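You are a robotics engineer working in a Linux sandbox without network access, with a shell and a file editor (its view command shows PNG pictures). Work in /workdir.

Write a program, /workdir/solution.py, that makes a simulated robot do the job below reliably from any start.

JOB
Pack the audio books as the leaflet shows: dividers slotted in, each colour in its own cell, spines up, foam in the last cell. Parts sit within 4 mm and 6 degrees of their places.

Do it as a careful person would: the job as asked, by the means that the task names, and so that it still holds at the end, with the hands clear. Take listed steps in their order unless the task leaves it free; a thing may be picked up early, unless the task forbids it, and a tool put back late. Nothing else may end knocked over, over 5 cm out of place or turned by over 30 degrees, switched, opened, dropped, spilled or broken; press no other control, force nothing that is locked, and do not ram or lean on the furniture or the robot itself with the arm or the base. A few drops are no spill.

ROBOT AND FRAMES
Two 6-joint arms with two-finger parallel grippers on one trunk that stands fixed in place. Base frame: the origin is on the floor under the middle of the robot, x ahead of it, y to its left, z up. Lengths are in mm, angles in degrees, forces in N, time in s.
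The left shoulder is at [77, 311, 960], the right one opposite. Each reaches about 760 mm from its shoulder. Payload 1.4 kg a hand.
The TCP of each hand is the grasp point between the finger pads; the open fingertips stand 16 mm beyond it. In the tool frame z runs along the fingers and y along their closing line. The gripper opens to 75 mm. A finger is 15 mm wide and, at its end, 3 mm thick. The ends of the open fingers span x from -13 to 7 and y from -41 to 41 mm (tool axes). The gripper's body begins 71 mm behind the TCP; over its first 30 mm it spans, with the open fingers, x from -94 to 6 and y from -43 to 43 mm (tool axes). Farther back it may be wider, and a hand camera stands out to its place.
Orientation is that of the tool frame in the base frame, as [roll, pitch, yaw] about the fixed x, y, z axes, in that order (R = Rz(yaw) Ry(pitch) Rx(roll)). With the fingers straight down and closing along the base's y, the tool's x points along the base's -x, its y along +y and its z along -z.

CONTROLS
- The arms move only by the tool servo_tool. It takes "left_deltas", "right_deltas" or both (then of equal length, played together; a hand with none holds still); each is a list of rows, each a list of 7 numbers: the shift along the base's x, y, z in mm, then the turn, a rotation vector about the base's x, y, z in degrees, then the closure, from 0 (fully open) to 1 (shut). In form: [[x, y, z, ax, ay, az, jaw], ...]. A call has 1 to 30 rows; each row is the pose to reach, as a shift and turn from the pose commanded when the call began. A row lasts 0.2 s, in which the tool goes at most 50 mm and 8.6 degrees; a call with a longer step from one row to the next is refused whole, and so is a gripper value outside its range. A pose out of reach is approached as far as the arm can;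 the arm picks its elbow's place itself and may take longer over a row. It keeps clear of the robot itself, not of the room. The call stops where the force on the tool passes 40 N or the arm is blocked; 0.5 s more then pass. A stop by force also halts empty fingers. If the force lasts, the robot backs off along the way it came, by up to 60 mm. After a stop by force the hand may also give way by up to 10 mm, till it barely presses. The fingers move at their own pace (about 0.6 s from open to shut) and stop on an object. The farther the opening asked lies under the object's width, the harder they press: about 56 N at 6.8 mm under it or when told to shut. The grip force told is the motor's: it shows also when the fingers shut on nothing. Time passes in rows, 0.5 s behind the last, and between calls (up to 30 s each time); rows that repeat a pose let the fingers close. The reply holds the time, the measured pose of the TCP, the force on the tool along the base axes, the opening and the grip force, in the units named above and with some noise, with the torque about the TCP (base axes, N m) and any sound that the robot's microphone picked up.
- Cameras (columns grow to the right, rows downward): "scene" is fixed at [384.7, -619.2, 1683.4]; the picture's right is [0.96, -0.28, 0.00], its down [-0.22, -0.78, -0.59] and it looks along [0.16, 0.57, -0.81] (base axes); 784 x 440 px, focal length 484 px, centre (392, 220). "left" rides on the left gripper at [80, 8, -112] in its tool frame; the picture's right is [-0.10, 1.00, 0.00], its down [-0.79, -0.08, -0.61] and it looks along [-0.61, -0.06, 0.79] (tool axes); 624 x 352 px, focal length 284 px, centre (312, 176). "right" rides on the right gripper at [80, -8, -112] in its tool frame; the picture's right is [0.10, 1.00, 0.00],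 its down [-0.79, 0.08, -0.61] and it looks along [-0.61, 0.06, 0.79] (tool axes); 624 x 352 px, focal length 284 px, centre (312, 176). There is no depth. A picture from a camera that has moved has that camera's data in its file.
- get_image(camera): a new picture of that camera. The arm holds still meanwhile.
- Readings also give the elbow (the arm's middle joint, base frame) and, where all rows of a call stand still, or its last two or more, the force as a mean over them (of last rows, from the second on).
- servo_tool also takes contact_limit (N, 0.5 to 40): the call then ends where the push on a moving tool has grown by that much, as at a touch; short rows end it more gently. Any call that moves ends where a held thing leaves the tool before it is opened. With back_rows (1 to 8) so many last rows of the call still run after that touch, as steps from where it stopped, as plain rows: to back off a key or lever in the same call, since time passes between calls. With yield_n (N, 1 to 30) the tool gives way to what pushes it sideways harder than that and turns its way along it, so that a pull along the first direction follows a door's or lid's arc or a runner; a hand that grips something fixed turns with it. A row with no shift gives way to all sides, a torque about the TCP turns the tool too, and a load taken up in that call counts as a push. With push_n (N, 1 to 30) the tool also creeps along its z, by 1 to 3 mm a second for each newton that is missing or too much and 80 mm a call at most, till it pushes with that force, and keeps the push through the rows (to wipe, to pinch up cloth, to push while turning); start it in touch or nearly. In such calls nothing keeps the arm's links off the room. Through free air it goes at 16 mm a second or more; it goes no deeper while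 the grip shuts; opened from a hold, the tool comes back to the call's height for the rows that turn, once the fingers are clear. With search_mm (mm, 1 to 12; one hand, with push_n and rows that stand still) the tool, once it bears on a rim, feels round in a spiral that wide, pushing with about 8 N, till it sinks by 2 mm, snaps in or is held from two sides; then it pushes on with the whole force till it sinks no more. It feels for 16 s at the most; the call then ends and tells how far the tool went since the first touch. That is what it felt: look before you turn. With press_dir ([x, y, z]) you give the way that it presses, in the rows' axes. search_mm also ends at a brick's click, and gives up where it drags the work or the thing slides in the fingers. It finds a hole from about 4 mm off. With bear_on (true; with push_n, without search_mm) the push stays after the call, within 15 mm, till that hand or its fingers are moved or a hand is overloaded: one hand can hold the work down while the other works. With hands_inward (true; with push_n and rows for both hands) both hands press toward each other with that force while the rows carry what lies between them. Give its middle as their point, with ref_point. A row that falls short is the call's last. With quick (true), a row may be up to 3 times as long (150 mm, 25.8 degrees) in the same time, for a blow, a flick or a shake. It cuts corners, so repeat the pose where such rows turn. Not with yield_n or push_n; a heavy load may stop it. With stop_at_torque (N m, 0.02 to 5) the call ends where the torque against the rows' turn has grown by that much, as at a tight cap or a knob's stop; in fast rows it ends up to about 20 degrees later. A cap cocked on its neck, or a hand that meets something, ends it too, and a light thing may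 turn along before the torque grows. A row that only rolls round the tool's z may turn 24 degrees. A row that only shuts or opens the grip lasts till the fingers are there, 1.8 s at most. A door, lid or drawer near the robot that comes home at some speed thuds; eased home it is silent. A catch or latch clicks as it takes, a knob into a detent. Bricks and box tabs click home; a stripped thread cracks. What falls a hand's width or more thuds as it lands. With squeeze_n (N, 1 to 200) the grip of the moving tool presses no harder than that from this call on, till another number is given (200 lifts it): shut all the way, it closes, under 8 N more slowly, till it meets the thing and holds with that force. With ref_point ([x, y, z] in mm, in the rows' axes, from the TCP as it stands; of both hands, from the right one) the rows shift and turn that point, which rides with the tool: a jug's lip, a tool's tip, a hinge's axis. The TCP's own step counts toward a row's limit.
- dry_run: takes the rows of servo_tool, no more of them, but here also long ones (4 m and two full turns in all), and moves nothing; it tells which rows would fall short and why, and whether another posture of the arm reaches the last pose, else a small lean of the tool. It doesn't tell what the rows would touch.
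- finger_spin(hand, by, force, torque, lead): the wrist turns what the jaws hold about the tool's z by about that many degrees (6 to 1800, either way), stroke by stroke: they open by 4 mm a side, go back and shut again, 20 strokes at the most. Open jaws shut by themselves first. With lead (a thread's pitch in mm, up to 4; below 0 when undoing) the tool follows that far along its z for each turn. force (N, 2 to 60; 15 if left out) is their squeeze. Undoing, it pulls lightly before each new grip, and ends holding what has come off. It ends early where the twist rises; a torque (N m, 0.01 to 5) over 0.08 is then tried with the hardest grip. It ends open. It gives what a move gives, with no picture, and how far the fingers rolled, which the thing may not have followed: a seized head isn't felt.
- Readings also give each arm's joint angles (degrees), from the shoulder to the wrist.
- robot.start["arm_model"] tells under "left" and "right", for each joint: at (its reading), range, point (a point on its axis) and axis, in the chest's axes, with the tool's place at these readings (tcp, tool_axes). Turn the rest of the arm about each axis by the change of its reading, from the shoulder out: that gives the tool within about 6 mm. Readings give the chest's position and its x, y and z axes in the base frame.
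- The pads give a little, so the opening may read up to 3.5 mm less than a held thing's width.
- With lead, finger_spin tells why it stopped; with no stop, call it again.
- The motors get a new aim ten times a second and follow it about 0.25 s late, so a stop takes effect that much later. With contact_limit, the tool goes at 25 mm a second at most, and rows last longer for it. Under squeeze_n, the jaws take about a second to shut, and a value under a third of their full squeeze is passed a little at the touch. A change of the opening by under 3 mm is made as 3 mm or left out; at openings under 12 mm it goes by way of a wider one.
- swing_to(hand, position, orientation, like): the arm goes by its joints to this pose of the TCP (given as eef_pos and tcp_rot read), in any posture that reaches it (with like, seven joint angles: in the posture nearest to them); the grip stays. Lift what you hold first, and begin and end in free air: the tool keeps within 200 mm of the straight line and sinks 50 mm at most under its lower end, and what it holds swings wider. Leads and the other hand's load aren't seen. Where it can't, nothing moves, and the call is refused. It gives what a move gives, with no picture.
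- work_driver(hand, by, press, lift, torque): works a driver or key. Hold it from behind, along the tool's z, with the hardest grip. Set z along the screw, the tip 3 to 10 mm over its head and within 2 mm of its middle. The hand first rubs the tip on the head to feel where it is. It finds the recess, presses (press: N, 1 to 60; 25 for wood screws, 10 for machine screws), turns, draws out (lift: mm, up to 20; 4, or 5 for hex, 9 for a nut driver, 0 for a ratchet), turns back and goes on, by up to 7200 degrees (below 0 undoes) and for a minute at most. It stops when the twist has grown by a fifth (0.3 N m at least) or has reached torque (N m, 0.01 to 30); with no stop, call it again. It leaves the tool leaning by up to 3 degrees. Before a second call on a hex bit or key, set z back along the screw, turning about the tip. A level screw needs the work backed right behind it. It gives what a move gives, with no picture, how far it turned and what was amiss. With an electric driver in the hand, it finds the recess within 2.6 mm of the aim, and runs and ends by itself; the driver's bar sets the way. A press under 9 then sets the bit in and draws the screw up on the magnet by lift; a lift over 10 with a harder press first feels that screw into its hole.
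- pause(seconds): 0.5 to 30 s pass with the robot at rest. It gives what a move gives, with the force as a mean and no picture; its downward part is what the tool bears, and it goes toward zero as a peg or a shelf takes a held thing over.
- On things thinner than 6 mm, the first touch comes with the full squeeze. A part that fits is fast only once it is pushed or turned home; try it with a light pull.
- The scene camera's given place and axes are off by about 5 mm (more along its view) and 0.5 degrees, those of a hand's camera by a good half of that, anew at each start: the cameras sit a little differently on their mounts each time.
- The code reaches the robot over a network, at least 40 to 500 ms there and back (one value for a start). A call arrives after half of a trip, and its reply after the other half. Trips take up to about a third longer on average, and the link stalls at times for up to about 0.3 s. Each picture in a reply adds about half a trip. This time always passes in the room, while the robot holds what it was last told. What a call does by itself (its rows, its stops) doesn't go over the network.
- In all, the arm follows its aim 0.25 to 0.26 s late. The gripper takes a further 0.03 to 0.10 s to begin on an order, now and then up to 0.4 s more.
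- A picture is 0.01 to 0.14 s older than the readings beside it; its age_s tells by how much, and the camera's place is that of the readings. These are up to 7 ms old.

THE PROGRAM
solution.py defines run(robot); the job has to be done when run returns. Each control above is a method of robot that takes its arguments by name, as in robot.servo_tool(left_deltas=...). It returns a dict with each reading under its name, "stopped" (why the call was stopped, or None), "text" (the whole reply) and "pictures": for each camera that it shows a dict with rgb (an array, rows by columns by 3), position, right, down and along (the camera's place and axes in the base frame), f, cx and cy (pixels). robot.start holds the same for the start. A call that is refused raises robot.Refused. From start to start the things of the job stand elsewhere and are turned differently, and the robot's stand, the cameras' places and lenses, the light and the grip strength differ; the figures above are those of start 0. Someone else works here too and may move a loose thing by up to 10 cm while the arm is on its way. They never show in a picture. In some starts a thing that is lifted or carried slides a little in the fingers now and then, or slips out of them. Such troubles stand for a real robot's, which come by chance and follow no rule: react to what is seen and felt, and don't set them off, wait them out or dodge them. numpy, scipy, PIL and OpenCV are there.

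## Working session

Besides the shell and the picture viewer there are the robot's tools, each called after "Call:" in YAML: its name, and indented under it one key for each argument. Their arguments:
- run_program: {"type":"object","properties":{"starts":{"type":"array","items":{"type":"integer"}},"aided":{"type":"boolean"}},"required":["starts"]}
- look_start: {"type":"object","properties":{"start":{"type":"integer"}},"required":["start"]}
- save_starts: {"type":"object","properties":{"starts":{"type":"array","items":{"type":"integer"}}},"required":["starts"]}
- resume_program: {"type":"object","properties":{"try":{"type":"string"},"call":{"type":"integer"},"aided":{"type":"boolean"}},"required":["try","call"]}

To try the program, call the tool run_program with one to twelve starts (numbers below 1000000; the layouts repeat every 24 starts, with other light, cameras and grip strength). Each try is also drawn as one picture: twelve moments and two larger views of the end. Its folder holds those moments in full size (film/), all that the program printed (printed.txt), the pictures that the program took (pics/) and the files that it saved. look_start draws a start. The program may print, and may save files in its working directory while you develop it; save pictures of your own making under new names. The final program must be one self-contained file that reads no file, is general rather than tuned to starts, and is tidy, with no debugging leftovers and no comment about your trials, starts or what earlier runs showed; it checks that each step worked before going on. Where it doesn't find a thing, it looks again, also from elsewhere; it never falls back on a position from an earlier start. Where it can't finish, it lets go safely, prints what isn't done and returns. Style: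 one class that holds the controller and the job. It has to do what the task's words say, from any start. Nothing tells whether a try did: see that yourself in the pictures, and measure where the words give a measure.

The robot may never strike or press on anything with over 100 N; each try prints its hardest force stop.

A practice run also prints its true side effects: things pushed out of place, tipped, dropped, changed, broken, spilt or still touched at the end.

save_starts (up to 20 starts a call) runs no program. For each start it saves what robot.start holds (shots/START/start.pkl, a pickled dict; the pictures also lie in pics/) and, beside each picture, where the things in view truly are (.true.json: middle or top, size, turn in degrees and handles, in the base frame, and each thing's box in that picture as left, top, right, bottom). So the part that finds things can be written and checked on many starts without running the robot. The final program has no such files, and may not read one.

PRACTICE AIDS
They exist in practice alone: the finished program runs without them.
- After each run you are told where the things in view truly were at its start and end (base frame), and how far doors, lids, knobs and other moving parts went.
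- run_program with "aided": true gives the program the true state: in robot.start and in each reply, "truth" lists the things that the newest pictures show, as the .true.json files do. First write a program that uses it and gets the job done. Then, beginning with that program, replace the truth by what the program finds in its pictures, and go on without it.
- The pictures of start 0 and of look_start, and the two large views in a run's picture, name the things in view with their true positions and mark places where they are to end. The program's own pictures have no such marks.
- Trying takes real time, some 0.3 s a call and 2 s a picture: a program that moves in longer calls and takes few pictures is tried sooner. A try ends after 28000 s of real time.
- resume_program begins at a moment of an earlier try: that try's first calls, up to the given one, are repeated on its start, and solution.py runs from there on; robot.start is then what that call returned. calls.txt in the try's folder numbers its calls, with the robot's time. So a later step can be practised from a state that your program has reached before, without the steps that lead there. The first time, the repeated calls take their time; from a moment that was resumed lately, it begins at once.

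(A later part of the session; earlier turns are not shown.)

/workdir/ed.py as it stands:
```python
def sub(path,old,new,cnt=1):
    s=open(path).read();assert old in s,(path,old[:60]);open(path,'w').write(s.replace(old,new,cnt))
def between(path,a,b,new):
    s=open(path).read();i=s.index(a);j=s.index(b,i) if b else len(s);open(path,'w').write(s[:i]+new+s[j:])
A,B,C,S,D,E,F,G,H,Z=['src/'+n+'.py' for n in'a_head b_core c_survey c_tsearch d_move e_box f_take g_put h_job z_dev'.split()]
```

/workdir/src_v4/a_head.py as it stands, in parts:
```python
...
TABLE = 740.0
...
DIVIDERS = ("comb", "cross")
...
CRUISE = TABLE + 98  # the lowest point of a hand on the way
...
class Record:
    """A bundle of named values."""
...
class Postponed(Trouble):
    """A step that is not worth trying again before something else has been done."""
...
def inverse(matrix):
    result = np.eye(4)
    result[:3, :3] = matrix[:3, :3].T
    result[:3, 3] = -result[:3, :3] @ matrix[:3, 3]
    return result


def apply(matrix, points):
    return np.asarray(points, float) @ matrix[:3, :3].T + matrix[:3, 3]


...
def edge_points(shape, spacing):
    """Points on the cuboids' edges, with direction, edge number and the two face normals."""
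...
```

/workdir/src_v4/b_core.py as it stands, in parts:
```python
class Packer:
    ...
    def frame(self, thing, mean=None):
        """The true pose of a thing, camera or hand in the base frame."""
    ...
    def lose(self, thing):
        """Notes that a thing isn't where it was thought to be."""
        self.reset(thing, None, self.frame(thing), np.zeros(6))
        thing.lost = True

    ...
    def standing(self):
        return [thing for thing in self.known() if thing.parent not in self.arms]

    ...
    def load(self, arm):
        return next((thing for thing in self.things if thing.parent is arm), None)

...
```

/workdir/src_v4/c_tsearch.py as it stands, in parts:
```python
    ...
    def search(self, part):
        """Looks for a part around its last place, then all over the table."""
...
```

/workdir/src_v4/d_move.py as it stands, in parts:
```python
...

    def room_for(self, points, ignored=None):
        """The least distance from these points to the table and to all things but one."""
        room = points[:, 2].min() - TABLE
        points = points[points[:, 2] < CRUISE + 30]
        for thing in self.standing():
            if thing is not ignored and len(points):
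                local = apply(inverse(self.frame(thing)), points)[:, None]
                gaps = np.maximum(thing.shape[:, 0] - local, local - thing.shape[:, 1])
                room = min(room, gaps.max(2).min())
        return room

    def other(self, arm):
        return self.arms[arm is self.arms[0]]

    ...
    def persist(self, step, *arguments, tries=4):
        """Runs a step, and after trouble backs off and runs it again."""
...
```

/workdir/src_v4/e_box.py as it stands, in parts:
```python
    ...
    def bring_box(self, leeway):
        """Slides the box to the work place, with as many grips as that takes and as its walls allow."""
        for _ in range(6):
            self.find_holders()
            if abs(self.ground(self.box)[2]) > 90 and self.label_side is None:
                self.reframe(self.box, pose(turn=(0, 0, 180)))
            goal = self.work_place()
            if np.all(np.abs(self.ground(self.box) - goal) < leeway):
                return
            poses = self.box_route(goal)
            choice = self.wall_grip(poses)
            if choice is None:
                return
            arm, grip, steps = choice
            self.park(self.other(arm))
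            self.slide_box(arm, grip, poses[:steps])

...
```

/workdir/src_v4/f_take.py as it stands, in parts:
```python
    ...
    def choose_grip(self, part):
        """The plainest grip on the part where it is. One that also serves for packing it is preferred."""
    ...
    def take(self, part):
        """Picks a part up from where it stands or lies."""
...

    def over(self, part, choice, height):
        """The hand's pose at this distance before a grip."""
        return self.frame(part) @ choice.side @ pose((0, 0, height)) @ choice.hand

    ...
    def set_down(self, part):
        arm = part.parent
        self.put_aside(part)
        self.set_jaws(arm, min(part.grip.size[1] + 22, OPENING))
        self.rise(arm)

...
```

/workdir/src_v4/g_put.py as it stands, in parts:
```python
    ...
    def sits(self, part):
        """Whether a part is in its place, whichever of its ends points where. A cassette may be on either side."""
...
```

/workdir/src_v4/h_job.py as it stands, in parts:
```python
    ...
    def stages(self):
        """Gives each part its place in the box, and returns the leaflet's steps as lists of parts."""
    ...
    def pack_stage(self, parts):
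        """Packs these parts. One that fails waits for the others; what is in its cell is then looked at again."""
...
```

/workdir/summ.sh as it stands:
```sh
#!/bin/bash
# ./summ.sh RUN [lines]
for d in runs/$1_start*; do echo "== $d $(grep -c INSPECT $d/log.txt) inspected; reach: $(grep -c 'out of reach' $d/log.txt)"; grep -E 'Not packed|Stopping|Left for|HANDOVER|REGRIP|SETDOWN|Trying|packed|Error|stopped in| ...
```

Call:
run_program:
  starts: [107,108,109,110,111,112,113,114,115,116,117,118]

```text
start 107: the program ran to its end; ended at 1093 s after 550 calls; force stops 0; side effects: none; picture: runs/025_start107/film.png
truly, at the start (base frame, mm): cassette box middle [597.0, 41.0, 768.0], turned -99.0 degrees; comb divider middle [395.0, 442.0, 770.0], turned 0.0 degrees; cross divider middle [395.0, 482.0, 770.0], turned 0.0 degrees; cross divider middle [395.0, -282.0, 770.0], turned 0.0 degrees; cross divider middle [395.0, -322.0, 770.0], turned 0.0 degrees; boxed cassette middle [329.0, -155.0, 781.0], turned -90.0 degrees; boxed cassette middle [461.0, 395.0, 781.0], turned -90.0 degrees; boxed cassette middle [461.0, -235.0, 781.0], turned -90.0 degrees; boxed cassette middle [461.0, 355.0, 781.0], turned -90.0 degrees; boxed cassette middle [329.0, -195.0, 781.0], turned -90.0 degrees; boxed cassette middle [329.0, 395.0, 781.0], turned -90.0 degrees; boxed cassette middle [329.0, -235.0, 781.0], turned -90.0 degrees; boxed cassette middle [461.0, 315.0, 781.0], turned -90.0 degrees; boxed cassette middle [329.0, 355.0, 781.0], turned -90.0 degrees; boxed cassette middle [461.0, -155.0, 781.0], turned -90.0 degrees; boxed cassette middle [329.0, -115.0, 781.0], turned -90.0 degrees
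truly, at the end (base frame, mm): cassette box middle [416.0, 23.0, 768.0], turned -89.0 degrees; comb divider middle [417.0, 23.0, 773.0], turned -89.0 degrees; cross divider middle [416.0, -19.0, 773.0], turned 1.0 degrees; boxed cassette middle [471.0, 94.0, 784.0], turned -89.0 degrees; boxed cassette middle [474.0, 75.0, 784.0], turned -89.0 degrees; boxed cassette middle [474.0, 52.0, 784.0], turned -89.0 degrees; boxed cassette middle [475.0, 33.0, 784.0], turned -89.0 degrees; boxed cassette middle [474.0, 11.0, 784.0], turned -89.0 degrees; boxed cassette middle [475.0, -8.0, 784.0], turned -89.0 degrees; boxed cassette middle [475.0, -30.0, 784.0], turned -89.0 degrees; boxed cassette middle [475.0, -47.0, 784.0], turned -89.0 degrees; boxed cassette middle [356.0, 73.0, 784.0], turned -89.0 degrees; boxed cassette middle [356.0, 91.0, 784.0], turned -89.0 degrees; boxed cassette middle [357.0, 31.0, 784.0], turned -89.0 degrees; boxed cassette middle [357.0, 50.0, 784.0], turned -89.0 degrees; boxed cassette middle [359.0, -10.0, 784.0], turned -89.0 degrees

start 108: the program ran to its end; ended at 970 s after 516 calls; force stops 0; side effects: none; picture: runs/025_start108/film.png
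truly, at the start (base frame, mm): cassette box middle [582.0, 74.0, 768.0], turned -94.0 degrees; comb divider middle [395.0, 442.0, 770.0], turned 0.0 degrees; cross divider middle [395.0, 482.0, 770.0], turned 0.0 degrees; cross divider middle [395.0, -282.0, 770.0], turned 0.0 degrees; cross divider middle [395.0, -322.0, 770.0], turned 0.0 degrees; boxed cassette middle [329.0, -155.0, 781.0], turned -90.0 degrees; boxed cassette middle [461.0, 395.0, 781.0], turned -90.0 degrees; boxed cassette middle [461.0, -235.0, 781.0], turned -90.0 degrees; boxed cassette middle [461.0, 355.0, 781.0], turned -90.0 degrees; boxed cassette middle [329.0, -195.0, 781.0], turned -90.0 degrees; boxed cassette middle [329.0, 395.0, 781.0], turned -90.0 degrees; boxed cassette middle [329.0, -235.0, 781.0], turned -90.0 degrees; boxed cassette middle [461.0, 315.0, 781.0], turned -90.0 degrees; boxed cassette middle [329.0, 355.0, 781.0], turned -90.0 degrees; boxed cassette middle [461.0, -155.0, 781.0], turned -90.0 degrees; boxed cassette middle [329.0, -115.0, 781.0], turned -90.0 degrees
truly, at the end (base frame, mm): cassette box middle [414.0, 20.0, 768.0], turned -88.0 degrees; comb divider middle [416.0, 21.0, 773.0], turned -88.0 degrees; cross divider middle [413.0, 61.0, 773.0], turned 2.0 degrees; cross divider middle [415.0, 20.0, 773.0], turned 2.0 degrees; cross divider middle [416.0, -21.0, 773.0], turned 2.0 degrees; boxed cassette middle [471.0, 92.0, 784.0], turned -88.0 degrees; boxed cassette middle [472.0, 74.0, 784.0], turned -88.0 degrees; boxed cassette middle [471.0, 49.0, 784.0], turned -88.0 degrees; boxed cassette middle [473.0, 32.0, 784.0], turned -88.0 degrees; boxed cassette middle [473.0, 11.0, 784.0], turned -88.0 degrees; boxed cassette middle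 [475.0, -8.0, 784.0], turned -88.0 degrees; boxed cassette middle [476.0, -29.0, 784.0], turned -88.0 degrees; boxed cassette middle [475.0, -48.0, 784.0], turned -88.0 degrees; boxed cassette middle [357.0, 72.0, 784.0], turned -88.0 degrees; boxed cassette middle [354.0, 89.0, 784.0], turned -88.0 degrees; boxed cassette middle [356.0, 28.0, 784.0], turned -89.0 degrees

start 109: the program ran to its end; ended at 1264 s after 564 calls; force stops 0; side effects: none; picture: runs/025_start109/film.png
truly, at the start (base frame, mm): cassette box middle [621.0, 90.0, 768.0], turned 93.0 degrees; comb divider middle [495.0, 442.0, 770.0], turned 0.0 degrees; cross divider middle [495.0, 482.0, 770.0], turned 0.0 degrees; cross divider middle [495.0, -282.0, 770.0], turned 0.0 degrees; cross divider middle [495.0, -322.0, 770.0], turned 0.0 degrees; boxed cassette middle [429.0, -155.0, 781.0], turned -90.0 degrees; boxed cassette middle [561.0, 395.0, 781.0], turned -90.0 degrees; boxed cassette middle [561.0, -235.0, 781.0], turned -90.0 degrees; boxed cassette middle [561.0, 355.0, 781.0], turned -90.0 degrees; boxed cassette middle [429.0, -195.0, 781.0], turned -90.0 degrees; boxed cassette middle [429.0, 395.0, 781.0], turned -90.0 degrees; boxed cassette middle [429.0, -235.0, 781.0], turned -90.0 degrees; boxed cassette middle [561.0, 315.0, 781.0], turned -90.0 degrees; boxed cassette middle [429.0, 355.0, 781.0], turned -90.0 degrees; boxed cassette middle [561.0, -155.0, 781.0], turned -90.0 degrees; boxed cassette middle [429.0, -115.0, 781.0], turned -90.0 degrees
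truly, at the end (base frame, mm): cassette box middle [456.0, 22.0, 768.0], turned 92.0 degrees; comb divider middle [454.0, 23.0, 773.0], turned -88.0 degrees; cross divider middle [454.0, 64.0, 773.0], turned 2.0 degrees; cross divider middle [455.0, 23.0, 773.0], turned 2.0 degrees; cross divider middle [457.0, -18.0, 773.0], turned 2.0 degrees; boxed cassette middle [399.0, -50.0, 784.0], turned -88.0 degrees; boxed cassette middle [399.0, -31.0, 784.0], turned -88.0 degrees; boxed cassette middle [398.0, -9.0, 784.0], turned -88.0 degrees; boxed cassette middle [396.0, 11.0, 784.0], turned -88.0 degrees; boxed cassette middle [397.0, 34.0, 784.0], turned -89.0 degrees; boxed cassette middle [397.0, 52.0, 784.0], turned -89.0 degrees; boxed cassette middle [396.0, 73.0, 784.0], turned -88.0 degrees; boxed cassette middle [395.0, 91.0, 784.0], turned -88.0 degrees; boxed cassette middle [515.0, -26.0, 784.0], turned -88.0 degrees; boxed cassette middle [515.0, -45.0, 784.0], turned -89.0 degrees; boxed cassette middle [513.0, 15.0, 784.0], turned -88.0 degrees

start 110: the program ran to its end; ended at 447 s after 169 calls; force stops 0; side effects: none; picture: runs/025_start110/film.png
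truly, at the start (base frame, mm): cassette box middle [618.0, 28.0, 768.0], turned 28.0 degrees; comb divider middle [445.0, 392.0, 770.0], turned 0.0 degrees; cross divider middle [445.0, 432.0, 770.0], turned 0.0 degrees; cross divider middle [445.0, -332.0, 770.0], turned 0.0 degrees; cross divider middle [445.0, -372.0, 770.0], turned 0.0 degrees; boxed cassette middle [379.0, -205.0, 781.0], turned -90.0 degrees; boxed cassette middle [511.0, 345.0, 781.0], turned -90.0 degrees; boxed cassette middle [511.0, -285.0, 781.0], turned -90.0 degrees; boxed cassette middle [511.0, 305.0, 781.0], turned -90.0 degrees; boxed cassette middle [379.0, -245.0, 781.0], turned -90.0 degrees; boxed cassette middle [379.0, 345.0, 781.0], turned -90.0 degrees; boxed cassette middle [379.0, -285.0, 781.0], turned -90.0 degrees; boxed cassette middle [511.0, 265.0, 781.0], turned -90.0 degrees; boxed cassette middle [379.0, 305.0, 781.0], turned -90.0 degrees; boxed cassette middle [511.0, -205.0, 781.0], turned -90.0 degrees; boxed cassette middle [379.0, -165.0, 781.0], turned -90.0 degrees
truly, at the end (base frame, mm): cassette box middle [424.0, 0.0, 768.0], turned 89.0 degrees; comb divider middle [424.0, 0.0, 773.0], turned -91.0 degrees; cross divider middle [424.0, 41.0, 773.0], turned -1.0 degrees; cross divider middle [423.0, -1.0, 773.0], turned -1.0 degrees; cross divider middle [458.0, -298.0, 770.0], turned 0.0 degrees; boxed cassette middle [379.0, -205.0, 781.0], turned -90.0 degrees; boxed cassette middle [511.0, 344.0, 781.0], turned -90.0 degrees; boxed cassette middle [511.0, -285.0, 781.0], turned -90.0 degrees; boxed cassette middle [511.0, 304.0, 781.0], turned -90.0 degrees; boxed cassette middle [379.0, -245.0, 781.0], turned -90.0 degrees; boxed cassette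 middle [379.0, 344.0, 781.0], turned -90.0 degrees; boxed cassette middle [379.0, -285.0, 781.0], turned -90.0 degrees; boxed cassette middle [511.0, 264.0, 781.0], turned -90.0 degrees; boxed cassette middle [379.0, 304.0, 781.0], turned -90.0 degrees; boxed cassette middle [511.0, -205.0, 781.0], turned -90.0 degrees; boxed cassette middle [379.0, -165.0, 781.0], turned -90.0 degrees

start 111: the program ran to its end; ended at 1353 s after 679 calls; force stops 0; side effects: none; picture: runs/025_start111/film.png
truly, at the start (base frame, mm): cassette box middle [619.0, 55.0, 768.0], turned -81.0 degrees; comb divider middle [495.0, 442.0, 770.0], turned 0.0 degrees; cross divider middle [495.0, 482.0, 770.0], turned 0.0 degrees; cross divider middle [495.0, -282.0, 770.0], turned 0.0 degrees; cross divider middle [495.0, -322.0, 770.0], turned 0.0 degrees; boxed cassette middle [429.0, -155.0, 781.0], turned -90.0 degrees; boxed cassette middle [561.0, 395.0, 781.0], turned -90.0 degrees; boxed cassette middle [561.0, -235.0, 781.0], turned -90.0 degrees; boxed cassette middle [561.0, 355.0, 781.0], turned -90.0 degrees; boxed cassette middle [429.0, -195.0, 781.0], turned -90.0 degrees; boxed cassette middle [429.0, 395.0, 781.0], turned -90.0 degrees; boxed cassette middle [429.0, -235.0, 781.0], turned -90.0 degrees; boxed cassette middle [561.0, 315.0, 781.0], turned -90.0 degrees; boxed cassette middle [429.0, 355.0, 781.0], turned -90.0 degrees; boxed cassette middle [561.0, -155.0, 781.0], turned -90.0 degrees; boxed cassette middle [429.0, -115.0, 781.0], turned -90.0 degrees
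truly, at the end (base frame, mm): cassette box middle [458.0, 16.0, 768.0], turned -88.0 degrees; comb divider middle [460.0, 16.0, 773.0], turned -88.0 degrees; cross divider middle [459.0, 15.0, 773.0], turned 2.0 degrees; cross divider middle [461.0, -26.0, 773.0], turned 2.0 degrees; boxed cassette middle [514.0, 87.0, 784.0], turned -88.0 degrees; boxed cassette middle [516.0, 69.0, 784.0], turned -88.0 degrees; boxed cassette middle [515.0, 45.0, 784.0], turned -88.0 degrees; boxed cassette middle [517.0, 27.0, 784.0], turned -88.0 degrees; boxed cassette middle [516.0, 5.0, 784.0], turned -88.0 degrees; boxed cassette middle [519.0, -14.0, 784.0], turned -88.0 degrees; boxed cassette middle [518.0, -35.0, 784.0], turned -89.0 degrees; boxed cassette middle [520.0, -53.0, 784.0], turned -88.0 degrees; boxed cassette middle [400.0, 65.0, 784.0], turned -88.0 degrees; boxed cassette middle [399.0, 82.0, 784.0], turned -88.0 degrees; boxed cassette middle [399.0, 42.0, 784.0], turned -89.0 degrees; boxed cassette middle [403.0, 24.0, 784.0], turned -88.0 degrees

start 112: the program ran to its end; ended at 1110 s after 563 calls; force stops 0; side effects: none; picture: runs/025_start112/film.png
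truly, at the start (base frame, mm): cassette box middle [616.0, 43.0, 768.0], turned -87.0 degrees; comb divider middle [495.0, 442.0, 770.0], turned 0.0 degrees; cross divider middle [495.0, 482.0, 770.0], turned 0.0 degrees; cross divider middle [495.0, -282.0, 770.0], turned 0.0 degrees; cross divider middle [495.0, -322.0, 770.0], turned 0.0 degrees; boxed cassette middle [429.0, -155.0, 781.0], turned -90.0 degrees; boxed cassette middle [561.0, 395.0, 781.0], turned -90.0 degrees; boxed cassette middle [561.0, -235.0, 781.0], turned -90.0 degrees; boxed cassette middle [561.0, 355.0, 781.0], turned -90.0 degrees; boxed cassette middle [429.0, -195.0, 781.0], turned -90.0 degrees; boxed cassette middle [429.0, 395.0, 781.0], turned -90.0 degrees; boxed cassette middle [429.0, -235.0, 781.0], turned -90.0 degrees; boxed cassette middle [561.0, 315.0, 781.0], turned -90.0 degrees; boxed cassette middle [429.0, 355.0, 781.0], turned -90.0 degrees; boxed cassette middle [561.0, -155.0, 781.0], turned -90.0 degrees; boxed cassette middle [429.0, -115.0, 781.0], turned -90.0 degrees
truly, at the end (base frame, mm): cassette box middle [454.0, 21.0, 768.0], turned -89.0 degrees; comb divider middle [455.0, 21.0, 773.0], turned -89.0 degrees; cross divider middle [454.0, 21.0, 773.0], turned 1.0 degrees; cross divider middle [455.0, -21.0, 773.0], turned 1.0 degrees; boxed cassette middle [511.0, 93.0, 784.0], turned -89.0 degrees; boxed cassette middle [511.0, 73.0, 784.0], turned -89.0 degrees; boxed cassette middle [512.0, 50.0, 784.0], turned -89.0 degrees; boxed cassette middle [512.0, 33.0, 784.0], turned -89.0 degrees; boxed cassette middle [513.0, 11.0, 784.0], turned -89.0 degrees; boxed cassette middle [514.0, -9.0, 784.0], turned -89.0 degrees; boxed cassette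 middle [512.0, -31.0, 784.0], turned -89.0 degrees; boxed cassette middle [515.0, -49.0, 784.0], turned -89.0 degrees; boxed cassette middle [398.0, 72.0, 784.0], turned -89.0 degrees; boxed cassette middle [395.0, 91.0, 784.0], turned -89.0 degrees; boxed cassette middle [396.0, 30.0, 784.0], turned -89.0 degrees; boxed cassette middle [396.0, 48.0, 784.0], turned -89.0 degrees

start 113: the program ran to its end; ended at 1014 s after 535 calls; force stops 0; side effects: none; picture: runs/025_start113/film.png
truly, at the start (base frame, mm): cassette box middle [630.0, 28.0, 768.0], turned 167.0 degrees; comb divider middle [495.0, 392.0, 770.0], turned 0.0 degrees; cross divider middle [495.0, 432.0, 770.0], turned 0.0 degrees; cross divider middle [495.0, -332.0, 770.0], turned 0.0 degrees; cross divider middle [495.0, -372.0, 770.0], turned 0.0 degrees; boxed cassette middle [429.0, -205.0, 781.0], turned -90.0 degrees; boxed cassette middle [561.0, 345.0, 781.0], turned -90.0 degrees; boxed cassette middle [561.0, -285.0, 781.0], turned -90.0 degrees; boxed cassette middle [561.0, 305.0, 781.0], turned -90.0 degrees; boxed cassette middle [429.0, -245.0, 781.0], turned -90.0 degrees; boxed cassette middle [429.0, 345.0, 781.0], turned -90.0 degrees; boxed cassette middle [429.0, -285.0, 781.0], turned -90.0 degrees; boxed cassette middle [561.0, 265.0, 781.0], turned -90.0 degrees; boxed cassette middle [429.0, 305.0, 781.0], turned -90.0 degrees; boxed cassette middle [561.0, -205.0, 781.0], turned -90.0 degrees; boxed cassette middle [429.0, -165.0, 781.0], turned -90.0 degrees
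truly, at the end (base frame, mm): cassette box middle [455.0, 11.0, 768.0], turned 93.0 degrees; comb divider middle [453.0, 12.0, 773.0], turned -87.0 degrees; cross divider middle [453.0, 12.0, 773.0], turned 3.0 degrees; cross divider middle [456.0, -29.0, 773.0], turned 3.0 degrees; boxed cassette middle [401.0, -63.0, 784.0], turned -87.0 degrees; boxed cassette middle [398.0, -43.0, 784.0], turned -87.0 degrees; boxed cassette middle [398.0, -21.0, 784.0], turned -87.0 degrees; boxed cassette middle [397.0, -2.0, 784.0], turned -87.0 degrees; boxed cassette middle [396.0, 20.0, 784.0], turned -87.0 degrees; boxed cassette middle [394.0, 39.0, 784.0], turned -87.0 degrees; boxed cassette middle [392.0, 61.0, 784.0], turned -87.0 degrees; boxed cassette middle [391.0, 79.0, 784.0], turned -87.0 degrees; boxed cassette middle [516.0, -37.0, 784.0], turned -87.0 degrees; boxed cassette middle [514.0, -56.0, 784.0], turned -87.0 degrees; boxed cassette middle [512.0, 6.0, 784.0], turned -87.0 degrees; boxed cassette middle [513.0, -13.0, 784.0], turned -87.0 degrees

start 114: the program ran to its end; ended at 1041 s after 540 calls; force stops 0; side effects: none; picture: runs/025_start114/film.png
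truly, at the start (base frame, mm): cassette box middle [599.0, 6.0, 768.0], turned -100.0 degrees; comb divider middle [445.0, 392.0, 770.0], turned 0.0 degrees; cross divider middle [445.0, 432.0, 770.0], turned 0.0 degrees; cross divider middle [445.0, -332.0, 770.0], turned 0.0 degrees; cross divider middle [445.0, -372.0, 770.0], turned 0.0 degrees; boxed cassette middle [379.0, -205.0, 781.0], turned -90.0 degrees; boxed cassette middle [511.0, 345.0, 781.0], turned -90.0 degrees; boxed cassette middle [511.0, -285.0, 781.0], turned -90.0 degrees; boxed cassette middle [511.0, 305.0, 781.0], turned -90.0 degrees; boxed cassette middle [379.0, -245.0, 781.0], turned -90.0 degrees; boxed cassette middle [379.0, 345.0, 781.0], turned -90.0 degrees; boxed cassette middle [379.0, -285.0, 781.0], turned -90.0 degrees; boxed cassette middle [511.0, 265.0, 781.0], turned -90.0 degrees; boxed cassette middle [379.0, 305.0, 781.0], turned -90.0 degrees; boxed cassette middle [511.0, -205.0, 781.0], turned -90.0 degrees; boxed cassette middle [379.0, -165.0, 781.0], turned -90.0 degrees
truly, at the end (base frame, mm): cassette box middle [418.0, -2.0, 768.0], turned -89.0 degrees; comb divider middle [419.0, -2.0, 773.0], turned -89.0 degrees; cross divider middle [417.0, 39.0, 773.0], turned 1.0 degrees; cross divider middle [418.0, -2.0, 773.0], turned 1.0 degrees; cross divider middle [419.0, -44.0, 773.0], turned 1.0 degrees; boxed cassette middle [476.0, 70.0, 784.0], turned -89.0 degrees; boxed cassette middle [476.0, 50.0, 784.0], turned -89.0 degrees; boxed cassette middle [477.0, 29.0, 784.0], turned -89.0 degrees; boxed cassette middle [475.0, 11.0, 784.0], turned -90.0 degrees; boxed cassette middle [477.0, -14.0, 784.0], turned -89.0 degrees; boxed cassette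 middle [477.0, -33.0, 784.0], turned -89.0 degrees; boxed cassette middle [477.0, -54.0, 784.0], turned -89.0 degrees; boxed cassette middle [477.0, -72.0, 784.0], turned -89.0 degrees; boxed cassette middle [362.0, 51.0, 784.0], turned -89.0 degrees; boxed cassette middle [359.0, 68.0, 784.0], turned -89.0 degrees; boxed cassette middle [361.0, 7.0, 784.0], turned -89.0 degrees

start 115: the program ran to its end; ended at 1400 s after 606 calls; force stops 0; side effects: none; picture: runs/025_start115/film.png
truly, at the start (base frame, mm): cassette box middle [598.0, 53.0, 768.0], turned 79.0 degrees; comb divider middle [445.0, 442.0, 770.0], turned 0.0 degrees; cross divider middle [445.0, 482.0, 770.0], turned 0.0 degrees; cross divider middle [445.0, -282.0, 770.0], turned 0.0 degrees; cross divider middle [445.0, -322.0, 770.0], turned 0.0 degrees; boxed cassette middle [379.0, -155.0, 781.0], turned -90.0 degrees; boxed cassette middle [511.0, 395.0, 781.0], turned -90.0 degrees; boxed cassette middle [511.0, -235.0, 781.0], turned -90.0 degrees; boxed cassette middle [511.0, 355.0, 781.0], turned -90.0 degrees; boxed cassette middle [379.0, -195.0, 781.0], turned -90.0 degrees; boxed cassette middle [379.0, 395.0, 781.0], turned -90.0 degrees; boxed cassette middle [379.0, -235.0, 781.0], turned -90.0 degrees; boxed cassette middle [511.0, 315.0, 781.0], turned -90.0 degrees; boxed cassette middle [379.0, 355.0, 781.0], turned -90.0 degrees; boxed cassette middle [511.0, -155.0, 781.0], turned -90.0 degrees; boxed cassette middle [379.0, -115.0, 781.0], turned -90.0 degrees
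truly, at the end (base frame, mm): cassette box middle [426.0, 21.0, 768.0], turned 92.0 degrees; comb divider middle [424.0, 22.0, 773.0], turned -88.0 degrees; boxed cassette middle [370.0, -52.0, 784.0], turned -88.0 degrees; boxed cassette middle [370.0, -33.0, 784.0], turned -87.0 degrees; boxed cassette middle [369.0, -9.0, 784.0], turned -88.0 degrees; boxed cassette middle [368.0, 9.0, 784.0], turned -88.0 degrees; boxed cassette middle [367.0, 31.0, 784.0], turned -88.0 degrees; boxed cassette middle [365.0, 50.0, 784.0], turned -88.0 degrees; boxed cassette middle [365.0, 72.0, 784.0], turned -88.0 degrees; boxed cassette middle [364.0, 89.0, 784.0], turned -88.0 degrees; boxed cassette middle [482.0, -28.0, 784.0], turned -88.0 degrees; boxed cassette middle [486.0, -46.0, 784.0], turned -88.0 degrees; boxed cassette middle [481.0, 14.0, 784.0], turned -88.0 degrees; boxed cassette middle [484.0, -5.0, 784.0], turned -88.0 degrees; boxed cassette middle [482.0, 55.0, 784.0], turned -88.0 degrees; boxed cassette middle [482.0, 35.0, 784.0], turned -88.0 degrees

start 116: the program ran to its end; ended at 1084 s after 594 calls; force stops 0; side effects: none; picture: runs/025_start116/film.png
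truly, at the start (base frame, mm): cassette box middle [611.0, 53.0, 768.0], turned -90.0 degrees; comb divider middle [495.0, 442.0, 770.0], turned 0.0 degrees; cross divider middle [495.0, 482.0, 770.0], turned 0.0 degrees; cross divider middle [495.0, -282.0, 770.0], turned 0.0 degrees; cross divider middle [495.0, -322.0, 770.0], turned 0.0 degrees; boxed cassette middle [429.0, -155.0, 781.0], turned -90.0 degrees; boxed cassette middle [561.0, 395.0, 781.0], turned -90.0 degrees; boxed cassette middle [561.0, -235.0, 781.0], turned -90.0 degrees; boxed cassette middle [561.0, 355.0, 781.0], turned -90.0 degrees; boxed cassette middle [429.0, -195.0, 781.0], turned -90.0 degrees; boxed cassette middle [429.0, 395.0, 781.0], turned -90.0 degrees; boxed cassette middle [429.0, -235.0, 781.0], turned -90.0 degrees; boxed cassette middle [561.0, 315.0, 781.0], turned -90.0 degrees; boxed cassette middle [429.0, 355.0, 781.0], turned -90.0 degrees; boxed cassette middle [561.0, -155.0, 781.0], turned -90.0 degrees; boxed cassette middle [429.0, -115.0, 781.0], turned -90.0 degrees
truly, at the end (base frame, mm): cassette box middle [440.0, 15.0, 768.0], turned -90.0 degrees; comb divider middle [441.0, 15.0, 773.0], turned -90.0 degrees; cross divider middle [439.0, 55.0, 773.0], turned 0.0 degrees; cross divider middle [440.0, 15.0, 773.0], turned 0.0 degrees; cross divider middle [440.0, -27.0, 773.0], turned 0.0 degrees; boxed cassette middle [497.0, 84.0, 784.0], turned -90.0 degrees; boxed cassette middle [499.0, 67.0, 784.0], turned -90.0 degrees; boxed cassette middle [498.0, 44.0, 784.0], turned -90.0 degrees; boxed cassette middle [499.0, 27.0, 784.0], turned -90.0 degrees; boxed cassette middle [497.0, 2.0, 784.0], turned -90.0 degrees; boxed cassette middle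 [499.0, -16.0, 784.0], turned -90.0 degrees; boxed cassette middle [496.0, -39.0, 784.0], turned -90.0 degrees; boxed cassette middle [497.0, -56.0, 784.0], turned -90.0 degrees; boxed cassette middle [385.0, 66.0, 784.0], turned -91.0 degrees; boxed cassette middle [382.0, 86.0, 784.0], turned -90.0 degrees; boxed cassette middle [383.0, 25.0, 784.0], turned -90.0 degrees

start 117: the program ran to its end; ended at 1137 s after 572 calls; force stops 0; side effects: none; picture: runs/025_start117/film.png
truly, at the start (base frame, mm): cassette box middle [608.0, 68.0, 768.0], turned -168.0 degrees; comb divider middle [495.0, 442.0, 770.0], turned 0.0 degrees; cross divider middle [495.0, 482.0, 770.0], turned 0.0 degrees; cross divider middle [495.0, -282.0, 770.0], turned 0.0 degrees; cross divider middle [495.0, -322.0, 770.0], turned 0.0 degrees; boxed cassette middle [429.0, -155.0, 781.0], turned -90.0 degrees; boxed cassette middle [561.0, 395.0, 781.0], turned -90.0 degrees; boxed cassette middle [561.0, -235.0, 781.0], turned -90.0 degrees; boxed cassette middle [561.0, 355.0, 781.0], turned -90.0 degrees; boxed cassette middle [429.0, -195.0, 781.0], turned -90.0 degrees; boxed cassette middle [429.0, 395.0, 781.0], turned -90.0 degrees; boxed cassette middle [429.0, -235.0, 781.0], turned -90.0 degrees; boxed cassette middle [561.0, 315.0, 781.0], turned -90.0 degrees; boxed cassette middle [429.0, 355.0, 781.0], turned -90.0 degrees; boxed cassette middle [561.0, -155.0, 781.0], turned -90.0 degrees; boxed cassette middle [429.0, -115.0, 781.0], turned -90.0 degrees
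truly, at the end (base frame, mm): cassette box middle [450.0, 22.0, 768.0], turned -88.0 degrees; comb divider middle [451.0, 22.0, 773.0], turned -88.0 degrees; cross divider middle [450.0, 21.0, 773.0], turned 2.0 degrees; cross divider middle [452.0, -20.0, 773.0], turned 2.0 degrees; boxed cassette middle [505.0, 93.0, 784.0], turned -88.0 degrees; boxed cassette middle [507.0, 75.0, 784.0], turned -88.0 degrees; boxed cassette middle [506.0, 52.0, 784.0], turned -88.0 degrees; boxed cassette middle [508.0, 34.0, 784.0], turned -88.0 degrees; boxed cassette middle [508.0, 11.0, 784.0], turned -88.0 degrees; boxed cassette middle [510.0, -7.0, 784.0], turned -88.0 degrees; boxed cassette middle [511.0, -29.0, 784.0], turned -88.0 degrees; boxed cassette middle [511.0, -47.0, 784.0], turned -88.0 degrees; boxed cassette middle [393.0, 70.0, 784.0], turned -88.0 degrees; boxed cassette middle [390.0, 90.0, 784.0], turned -88.0 degrees; boxed cassette middle [392.0, 29.0, 784.0], turned -88.0 degrees; boxed cassette middle [392.0, 49.0, 784.0], turned -88.0 degrees

start 118: the program ran to its end; ended at 1240 s after 579 calls; force stops 0; side effects: none; picture: runs/025_start118/film.png
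truly, at the start (base frame, mm): cassette box middle [601.0, 18.0, 768.0], turned -109.0 degrees; comb divider middle [495.0, 392.0, 770.0], turned 0.0 degrees; cross divider middle [495.0, 432.0, 770.0], turned 0.0 degrees; cross divider middle [495.0, -332.0, 770.0], turned 0.0 degrees; cross divider middle [495.0, -372.0, 770.0], turned 0.0 degrees; boxed cassette middle [429.0, -205.0, 781.0], turned -90.0 degrees; boxed cassette middle [561.0, 345.0, 781.0], turned -90.0 degrees; boxed cassette middle [561.0, -285.0, 781.0], turned -90.0 degrees; boxed cassette middle [561.0, 305.0, 781.0], turned -90.0 degrees; boxed cassette middle [429.0, -245.0, 781.0], turned -90.0 degrees; boxed cassette middle [429.0, 345.0, 781.0], turned -90.0 degrees; boxed cassette middle [429.0, -285.0, 781.0], turned -90.0 degrees; boxed cassette middle [561.0, 265.0, 781.0], turned -90.0 degrees; boxed cassette middle [429.0, 305.0, 781.0], turned -90.0 degrees; boxed cassette middle [561.0, -205.0, 781.0], turned -90.0 degrees; boxed cassette middle [429.0, -165.0, 781.0], turned -90.0 degrees
truly, at the end (base frame, mm): cassette box middle [451.0, 2.0, 768.0], turned -90.0 degrees; comb divider middle [451.0, 2.0, 773.0], turned -91.0 degrees; cross divider middle [451.0, 42.0, 773.0], turned 0.0 degrees; cross divider middle [452.0, 1.0, 773.0], turned 0.0 degrees; cross divider middle [452.0, -40.0, 773.0], turned 0.0 degrees; boxed cassette middle [510.0, 72.0, 784.0], turned -90.0 degrees; boxed cassette middle [510.0, 54.0, 784.0], turned -90.0 degrees; boxed cassette middle [509.0, 31.0, 784.0], turned -91.0 degrees; boxed cassette middle [510.0, 12.0, 784.0], turned -91.0 degrees; boxed cassette middle [510.0, -10.0, 784.0], turned -90.0 degrees; boxed cassette middle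 [510.0, -30.0, 784.0], turned -90.0 degrees; boxed cassette middle [507.0, -52.0, 784.0], turned -90.0 degrees; boxed cassette middle [507.0, -69.0, 784.0], turned -90.0 degrees; boxed cassette middle [396.0, 53.0, 784.0], turned -91.0 degrees; boxed cassette middle [393.0, 71.0, 784.0], turned -91.0 degrees; boxed cassette middle [393.0, 11.0, 784.0], turned -90.0 degrees
```

```bash
cd /workdir && ./summ.sh 025 12
```

```text
== runs/025_start107 19 inspected; reach: 0
   !! call 483 938.4 heard: thud | stopped in row 8 (left hand): the held thing left the tool;  [[369.1, 111.3, 937.4]]
Trying again: the purple cassette slipped out of the fingers
SEARCH 1 purple cassette [372.8 120.2 866.3]
FOUND True purple cassette [386.7 180.4 740.5  -0.3   0.1   9.4] m=0.63
GRIP foam left at=[ 0.   1.6 62.6] tilt=5 lean=-12 roll=0 open=58 serves=True cost=29 #517
The box is packed.
== runs/025_start108 19 inspected; reach: 0
The box is packed.
== runs/025_start109 20 inspected; reach: 0
Trying again: the far end of the cross divider doesn't go in
INSPECT orange cassette m=0.62 [ 0.2  2.4  2.9 -1.1 -0.5 -0. ] False #451
The box is packed.
== runs/025_start110 3 inspected; reach: 0
Trying again: the cross divider isn't where it was
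SEARCH 1 cross divider [439.3 426.4 746. ]
FOUND True cross divider [439.2 421.5 747.1  -2.5  -0.2   0. ] m=0.28
   !! call 142 318.8 heard: thud | stopped in row 5 (right hand): the held thing left the tool;  [[396.0, -248.9, 905.9]]
Trying again: the cross divider slipped out of the fingers
SEARCH 2 cross divider [ 456.3 -256.   861.9]
FOUND True cross divider [ 449.4 -309.2  750.    -7.4    1.7    0.7] m=0.33
Left for later: the cross divider can't be gripped where it is
SEARCH 3 cross divider [ 449.4 -309.2  750. ]
FOUND True cross divider [ 449.2 -309.   747.    -9.3    0.1   -0.3] m=0.66
Left for later: the cross divider can't be gripped where it is
SEARCH 4 cross divider [ 449.2 -309.   747. ]
== runs/025_start111 19 inspected; reach: 0
   !! call 330 592.6 stopped in row 6 (left hand): the held thing left the tool;  [[546.8, 319.8, 874.3]]
Trying again: the white cassette slipped out of the fingers
SEARCH 1 white cassette [571.  312.6 789.2]
FOUND True white cassette [558.9 311.7 746.3   0.1  -0.2   0.2] m=0.67
   !! call 453 829.0 stopped in row 13 (right hand): the held thing left the tool;  [[423.2, -122.4, 894.1]]
Trying again: the orange cassette slipped out of the fingers
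SEARCH 2 orange cassette [ 428.7 -121.1  829.5]
FOUND True orange cassette [ 416.6 -128.3  755.5  -45.9    0.5    0.6] m=0.58
GRIP orange cassette left at=[ 0.  -4.6 57.9] tilt=5 lean=38 roll=0 open=55 serves=True cost=93 #460
Trying again: the fingers missed the orange cassette
SEARCH 3 orange cassette [ 416.8 -128.   755.3]
FOUND True orange cassette [ 416.6 -103.9  753.4  -23.5   -0.8    1.3] m=0.53
== runs/025_start112 19 inspected; reach: 1
GRIP foam left at=[-38.   -1.6  62.9] tilt=38 lean=12 roll=0 open=58 serves=True cost=62 #531
The box is packed.
== runs/025_start113 19 inspected; reach: 0
The box is packed.
== runs/025_start114 19 inspected; reach: 0
Trying again: the green cassette caught on the rim
Trying again: the far end of the green cassette doesn't go in
The box is packed.
== runs/025_start115 19 inspected; reach: 0
Trying again: the left hand doesn't get to its place
SEARCH 1 foam [535.9 228.4 743.2]
FOUND True foam [538.3 231.5 743.9   5.6   1.9 -51.8] m=0.59
SEARCH 2 purple cassette [472.5  29.7 749.2]
FOUND True purple cassette [473.1  31.5 749.5   3.4  -0.1   1.2] m=0.51
The box is packed.
== runs/025_start116 19 inspected; reach: 1
GRIP foam left at=[ 0.   3.8 54.3] tilt=5 lean=-30 roll=0 open=69 serves=False cost=215 #543
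SETDOWN foam [375.9 181.3 740.    0.    0.    0. ] #560
The box is packed.
== runs/025_start117 19 inspected; reach: 0
   !! call 180 347.8 stopped in row 6 (right hand): the held thing left the tool;  [[394.8, -150.9, 854.9]]
Trying again: the red cassette slipped out of the fingers
SEARCH 1 red cassette [ 427.3 -160.9  786.6]
FOUND True red cassette [ 421.7 -162.   747.6   -0.1   -0.2   -0.2] m=0.60
GRIP foam left at=[-42.   3.  59.] tilt=35 lean=-22 roll=0 open=63 serves=False cost=229 #527
SETDOWN foam [387.7 184.7 740.    0.    0.    0. ] #540
The box is packed.
== runs/025_start118 19 inspected; reach: 1
Trying again: the far end of the cross divider doesn't go in
SEARCH 1 orange cassette [384.3  28.4 758.4]
FOUND True orange cassette [384.2  31.8 748.7   3.5  -1.5   0.8] m=0.58
The box is packed.
```

```bash
cd /workdir && grep -h "left the tool" runs/02[0-5]_start*/log.txt runs/01[0-9]_start*/log.txt | cut -c1-150 | head -40; grep -v "^      " runs/025_start110/log.txt | tail -32 | cut -c1-170
```

```text
   !! call 348 641.6 stopped in row 8 (right hand): the held thing left the tool; the commanded pose is now the measured one [[419.2, -237.0, 870.4]]
   !! call 317 582.5 stopped in row 6 (left hand): the held thing left the tool; the commanded pose is now the measured one [[543.1, 315.7, 855.1]]
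   !! call 400 738.7 stopped in row 6 (left hand): the held thing left the tool; the commanded pose is now the measured one [[428.5, 356.7, 860.9]]
   !! call 483 938.4 heard: thud | stopped in row 8 (left hand): the held thing left the tool; the commanded pose is now the measured one [[369.1, 111
   !! call 142 318.8 heard: thud | stopped in row 5 (right hand): the held thing left the tool; the commanded pose is now the measured one [[396.0, -2
   !! call 330 592.6 stopped in row 6 (left hand): the held thing left the tool; the commanded pose is now the measured one [[546.8, 319.8, 874.3]]
   !! call 453 829.0 stopped in row 13 (right hand): the held thing left the tool; the commanded pose is now the measured one [[423.2, -122.4, 894.1]]
   !! call 180 347.8 stopped in row 6 (right hand): the held thing left the tool; the commanded pose is now the measured one [[394.8, -150.9, 854.9]]
   !! call 591 1066.8 stopped in row 5 (left hand): the held thing left the tool; the commanded pose is now the measured one [[424.2, 272.6, 859.1]]
   !! call 498 954.7 stopped in row 7 (left hand): the held thing left the tool; the commanded pose is now the measured one [[424.6, 275.1, 881.7]]
   !! call 520 865.8 stopped in row 8 (left hand): the held thing left the tool; the commanded pose is now the measured one [[431.8, 314.8, 880.9]]
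   !! call 191 343.4 stopped in row 8 (left hand): the held thing left the tool; the commanded pose is now the measured one [[547.3, 354.5, 858.4]]
   !! call 183 299.4 stopped in row 6 (left hand): the held thing left the tool; the commanded pose is now the measured one [[544.7, 348.0, 853.3]]
   seen [-117.5    1.8   85.2] [116.8   2.9 103.8] in hand [-69.   -0.3  45.3  -0.1 172.5   0.2] #120
   settle [-117.3   -0.2   59.4] [117.    0.5  77.5] #121
   glide [-116.5    0.2   47.6] [117.8  -0.3  66. ] #122
   seen [-116.9    1.    47.7] [117.3   0.8  66.9] in hand [-68.9  -0.3  44.6  -0.1 172.7   0.2] #124
   glide [-118.    -0.2   44.1] [117.   -1.2  44.3] #125
   seen [-117.5   -0.5   44.4] [117.5  -1.1  46.4] in hand [-69.   -0.3  44.4  -0.  173.    0.3] #127
   glide [-117.4   -0.3   11. ] [117.6   0.5  11.8] #128
   seen [-118.5   -0.1   12.6] [116.5  -0.   11.4] in hand [-68.1  -0.3  43.5  -0.  172.6   0.3] #130
INSPECT cross divider m=0.64 [ 1.6 -0.   2.2  1.7  0.7 -0.7] True #134
GRIP cross divider right at=[-68.    0.   46.8] tilt=8 lean=0 roll=0 open=22 serves=True cost=8 #134
   closed 2.1
   glide [ -89.7 -373.7  121.9] [ 145.2 -369.   122.3] #141
   !! call 142 318.8 heard: thud | stopped in row 5 (right hand): the held thing left the tool; the commanded pose is now the measured one [[396.0, -248.9, 905.9]]
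Trying again: the cross divider slipped out of the fingers
SEARCH 2 cross divider [ 456.3 -256.   861.9]
FOUND True cross divider [ 449.4 -309.2  750.    -7.4    1.7    0.7] m=0.33
GRIP cross divider none
Left for later: the cross divider can't be gripped where it is
SEARCH 3 cross divider [ 449.4 -309.2  750. ]
FOUND True cross divider [ 449.2 -309.   747.    -9.3    0.1   -0.3] m=0.66
GRIP cross divider none
Left for later: the cross divider can't be gripped where it is
SEARCH 4 cross divider [ 449.2 -309.   747. ]
FOUND True cross divider [ 449.  -309.3  746.8   -9.8    0.1   -0.2] m=0.68
GRIP cross divider none
Left for later: the cross divider can't be gripped where it is
SEARCH 5 cross divider [ 449.  -309.3  746.8]
FOUND True cross divider [ 449.  -309.4  746.8   -9.7   -0.3   -0.5] m=0.66
GRIP cross divider none
Left for later: the cross divider can't be gripped where it is
Stopping: a step of the leaflet can't be finished
Not packed: purple cassette, purple cassette, white cassette, green cassette, yellow cassette, blue cassette, red cassette, orange cassette, red cassette, green cassette,
```

View /workdir/runs/025_start110/film.png

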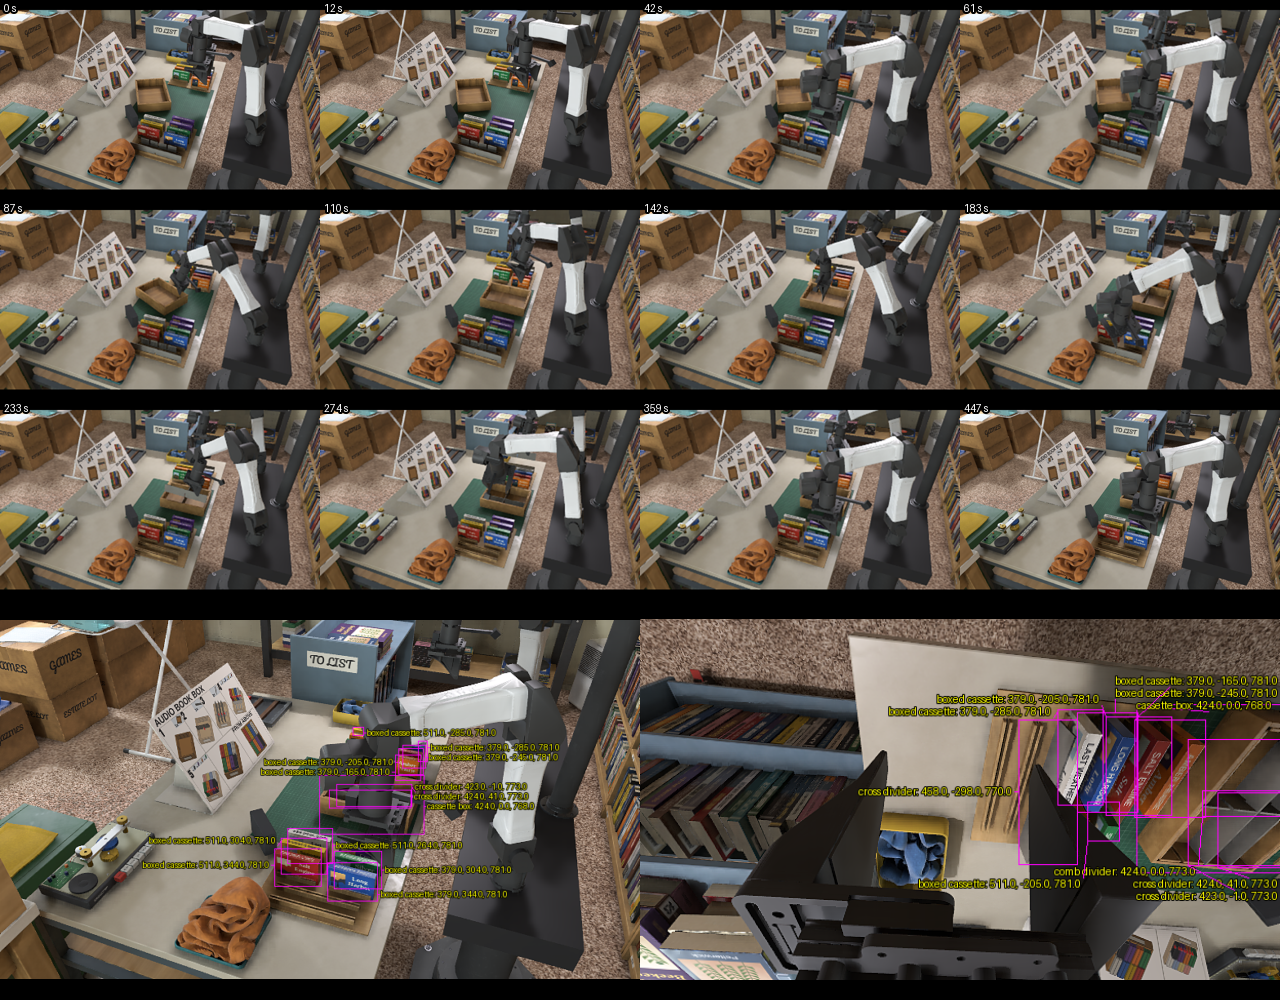

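```bash
cd /workdir && cat > e1.py <<'EOF'
from ed import *
sub(F,'''        if choice is None:
            self.lose(part)
            raise Postponed(f"the {part.name} can't be gripped where it is")
''','''        if choice is None:
            freed = self.make_room(part)
            self.lose(part)
            raise (Trouble if freed else Postponed)(f"the {part.name} can't be gripped where it is")
''')
sub(F,'''    def over(self, part, choice, height):''','''    def make_room(self, part):
        """Sets aside a cassette that keeps the fingers from a divider. Returns whether there was one."""
        points = apply(self.frame(part), edge_points(part.shape, 5).point)
        costs = {other: self.distance(points, other) for other in self.standing()
                 if part.kind in DIVIDERS and other.kind in ("cassette", "foam")}
        neighbours = [other for other in costs if costs[other] < 30 and self.choose_grip(other)]
        for other in neighbours:
            other.lost = True
            choice = self.choose_grip(part)
            other.lost = False
            costs[other] += choice.cost if choice else 1000
        if neighbours:
            self.persist(self.clear_away, min(neighbours, key=costs.get))
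        return bool(neighbours)

    def clear_away(self, part):
        if part.lost:
            self.search(part)
        if part.parent not in self.arms:
            self.take(part)
        self.set_down(part)

    def over(self, part, choice, height):''')
between(D,'    def room_for(self','    def other(self','''    def distance(self, points, thing):
        """About how near these points come to a thing."""
        local = apply(inverse(self.frame(thing)), points)[:, None]
        return np.maximum(thing.shape[:, 0] - local, local - thing.shape[:, 1]).max(2).min(initial=np.inf)

    def room_for(self, points, ignored=None):
        """The least distance from these points to the table and to all things but one."""
        low = points[points[:, 2] < CRUISE + 30]
        return min(points[:, 2].min() - TABLE,
                   *(self.distance(low, thing) for thing in self.standing() if thing is not ignored))

''')
EOF
python3 e1.py; sed -n '/def distance/,/def nearest_arm/p' src/d_move.py
cat > ex6.py <<'EOF'
WANT=('comb','cross');STAGES=2
def _main(P):
    rng=np.random.default_rng(int(abs(P.robot.start['left_eef_pos'][2])*10+abs(P.robot.start['right_eef_pos'][2])*1000))
    raw=P.robot.servo_tool;st=Record(rows=None,done=set())
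    def servo_tool(**k):
        arm=next(a for a in P.arms if a.name+'_deltas' in k);part=P.load(arm)
        if any(part is p for p in P.parts) and id(part) not in st.done and part.kind in WANT:
            rows=k[arm.name+'_deltas']
            if st.rows is None: st.rows=int(rng.integers(3,17))
            if st.rows<len(rows):
                n=st.rows;c=1-(arm.width+12)/75
                rows=[r[:6]+[r[6] if i<n else c] for i,r in enumerate((rows+rows[-1:]*2)[:n+2])]
                rep=dict(raw(**{arm.name+'_deltas':rows}));rep['stopped']='slip';rep['text']+=' the held thing left the tool'
                st.done.add(id(part));st.rows=None;print('DROP',part.name,rep[arm.name+'_eef_pos']);return rep
            st.rows-=len(rows)
        return raw(**k)
    P.robot.servo_tool=servo_tool
    P.persist(P.survey);P.persist(P.read_label,tries=6)
    for parts in P.stages()[:STAGES]:
        try: P.pack_stage(parts)
        except Trouble as t:
            print('Stopping',t)
            if parts[0].kind=='comb': break
    print('Not packed:' if any(not P.sits(p) for p in P.parts if p.kind in WANT) else 'packed',sum(not P.sits(p) for p in P.parts if p.kind in WANT))
EOF
./build.sh ex6.py; sed -i "s/Not packed|Stopping/DROP|Not packed|Stopping/" summ.sh
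```

```text
    def distance(self, points, thing):
        """About how near these points come to a thing."""
        local = apply(inverse(self.frame(thing)), points)[:, None]
        return np.maximum(thing.shape[:, 0] - local, local - thing.shape[:, 1]).max(2).min(initial=np.inf)

    def room_for(self, points, ignored=None):
        """The least distance from these points to the table and to all things but one."""
        low = points[points[:, 2] < CRUISE + 30]
        return min(points[:, 2].min() - TABLE,
                   *(self.distance(low, thing) for thing in self.standing() if thing is not ignored))

    def other(self, arm):
        return self.arms[arm is self.arms[0]]

    def nearest_arm(self, point):
2155 solution.py
```

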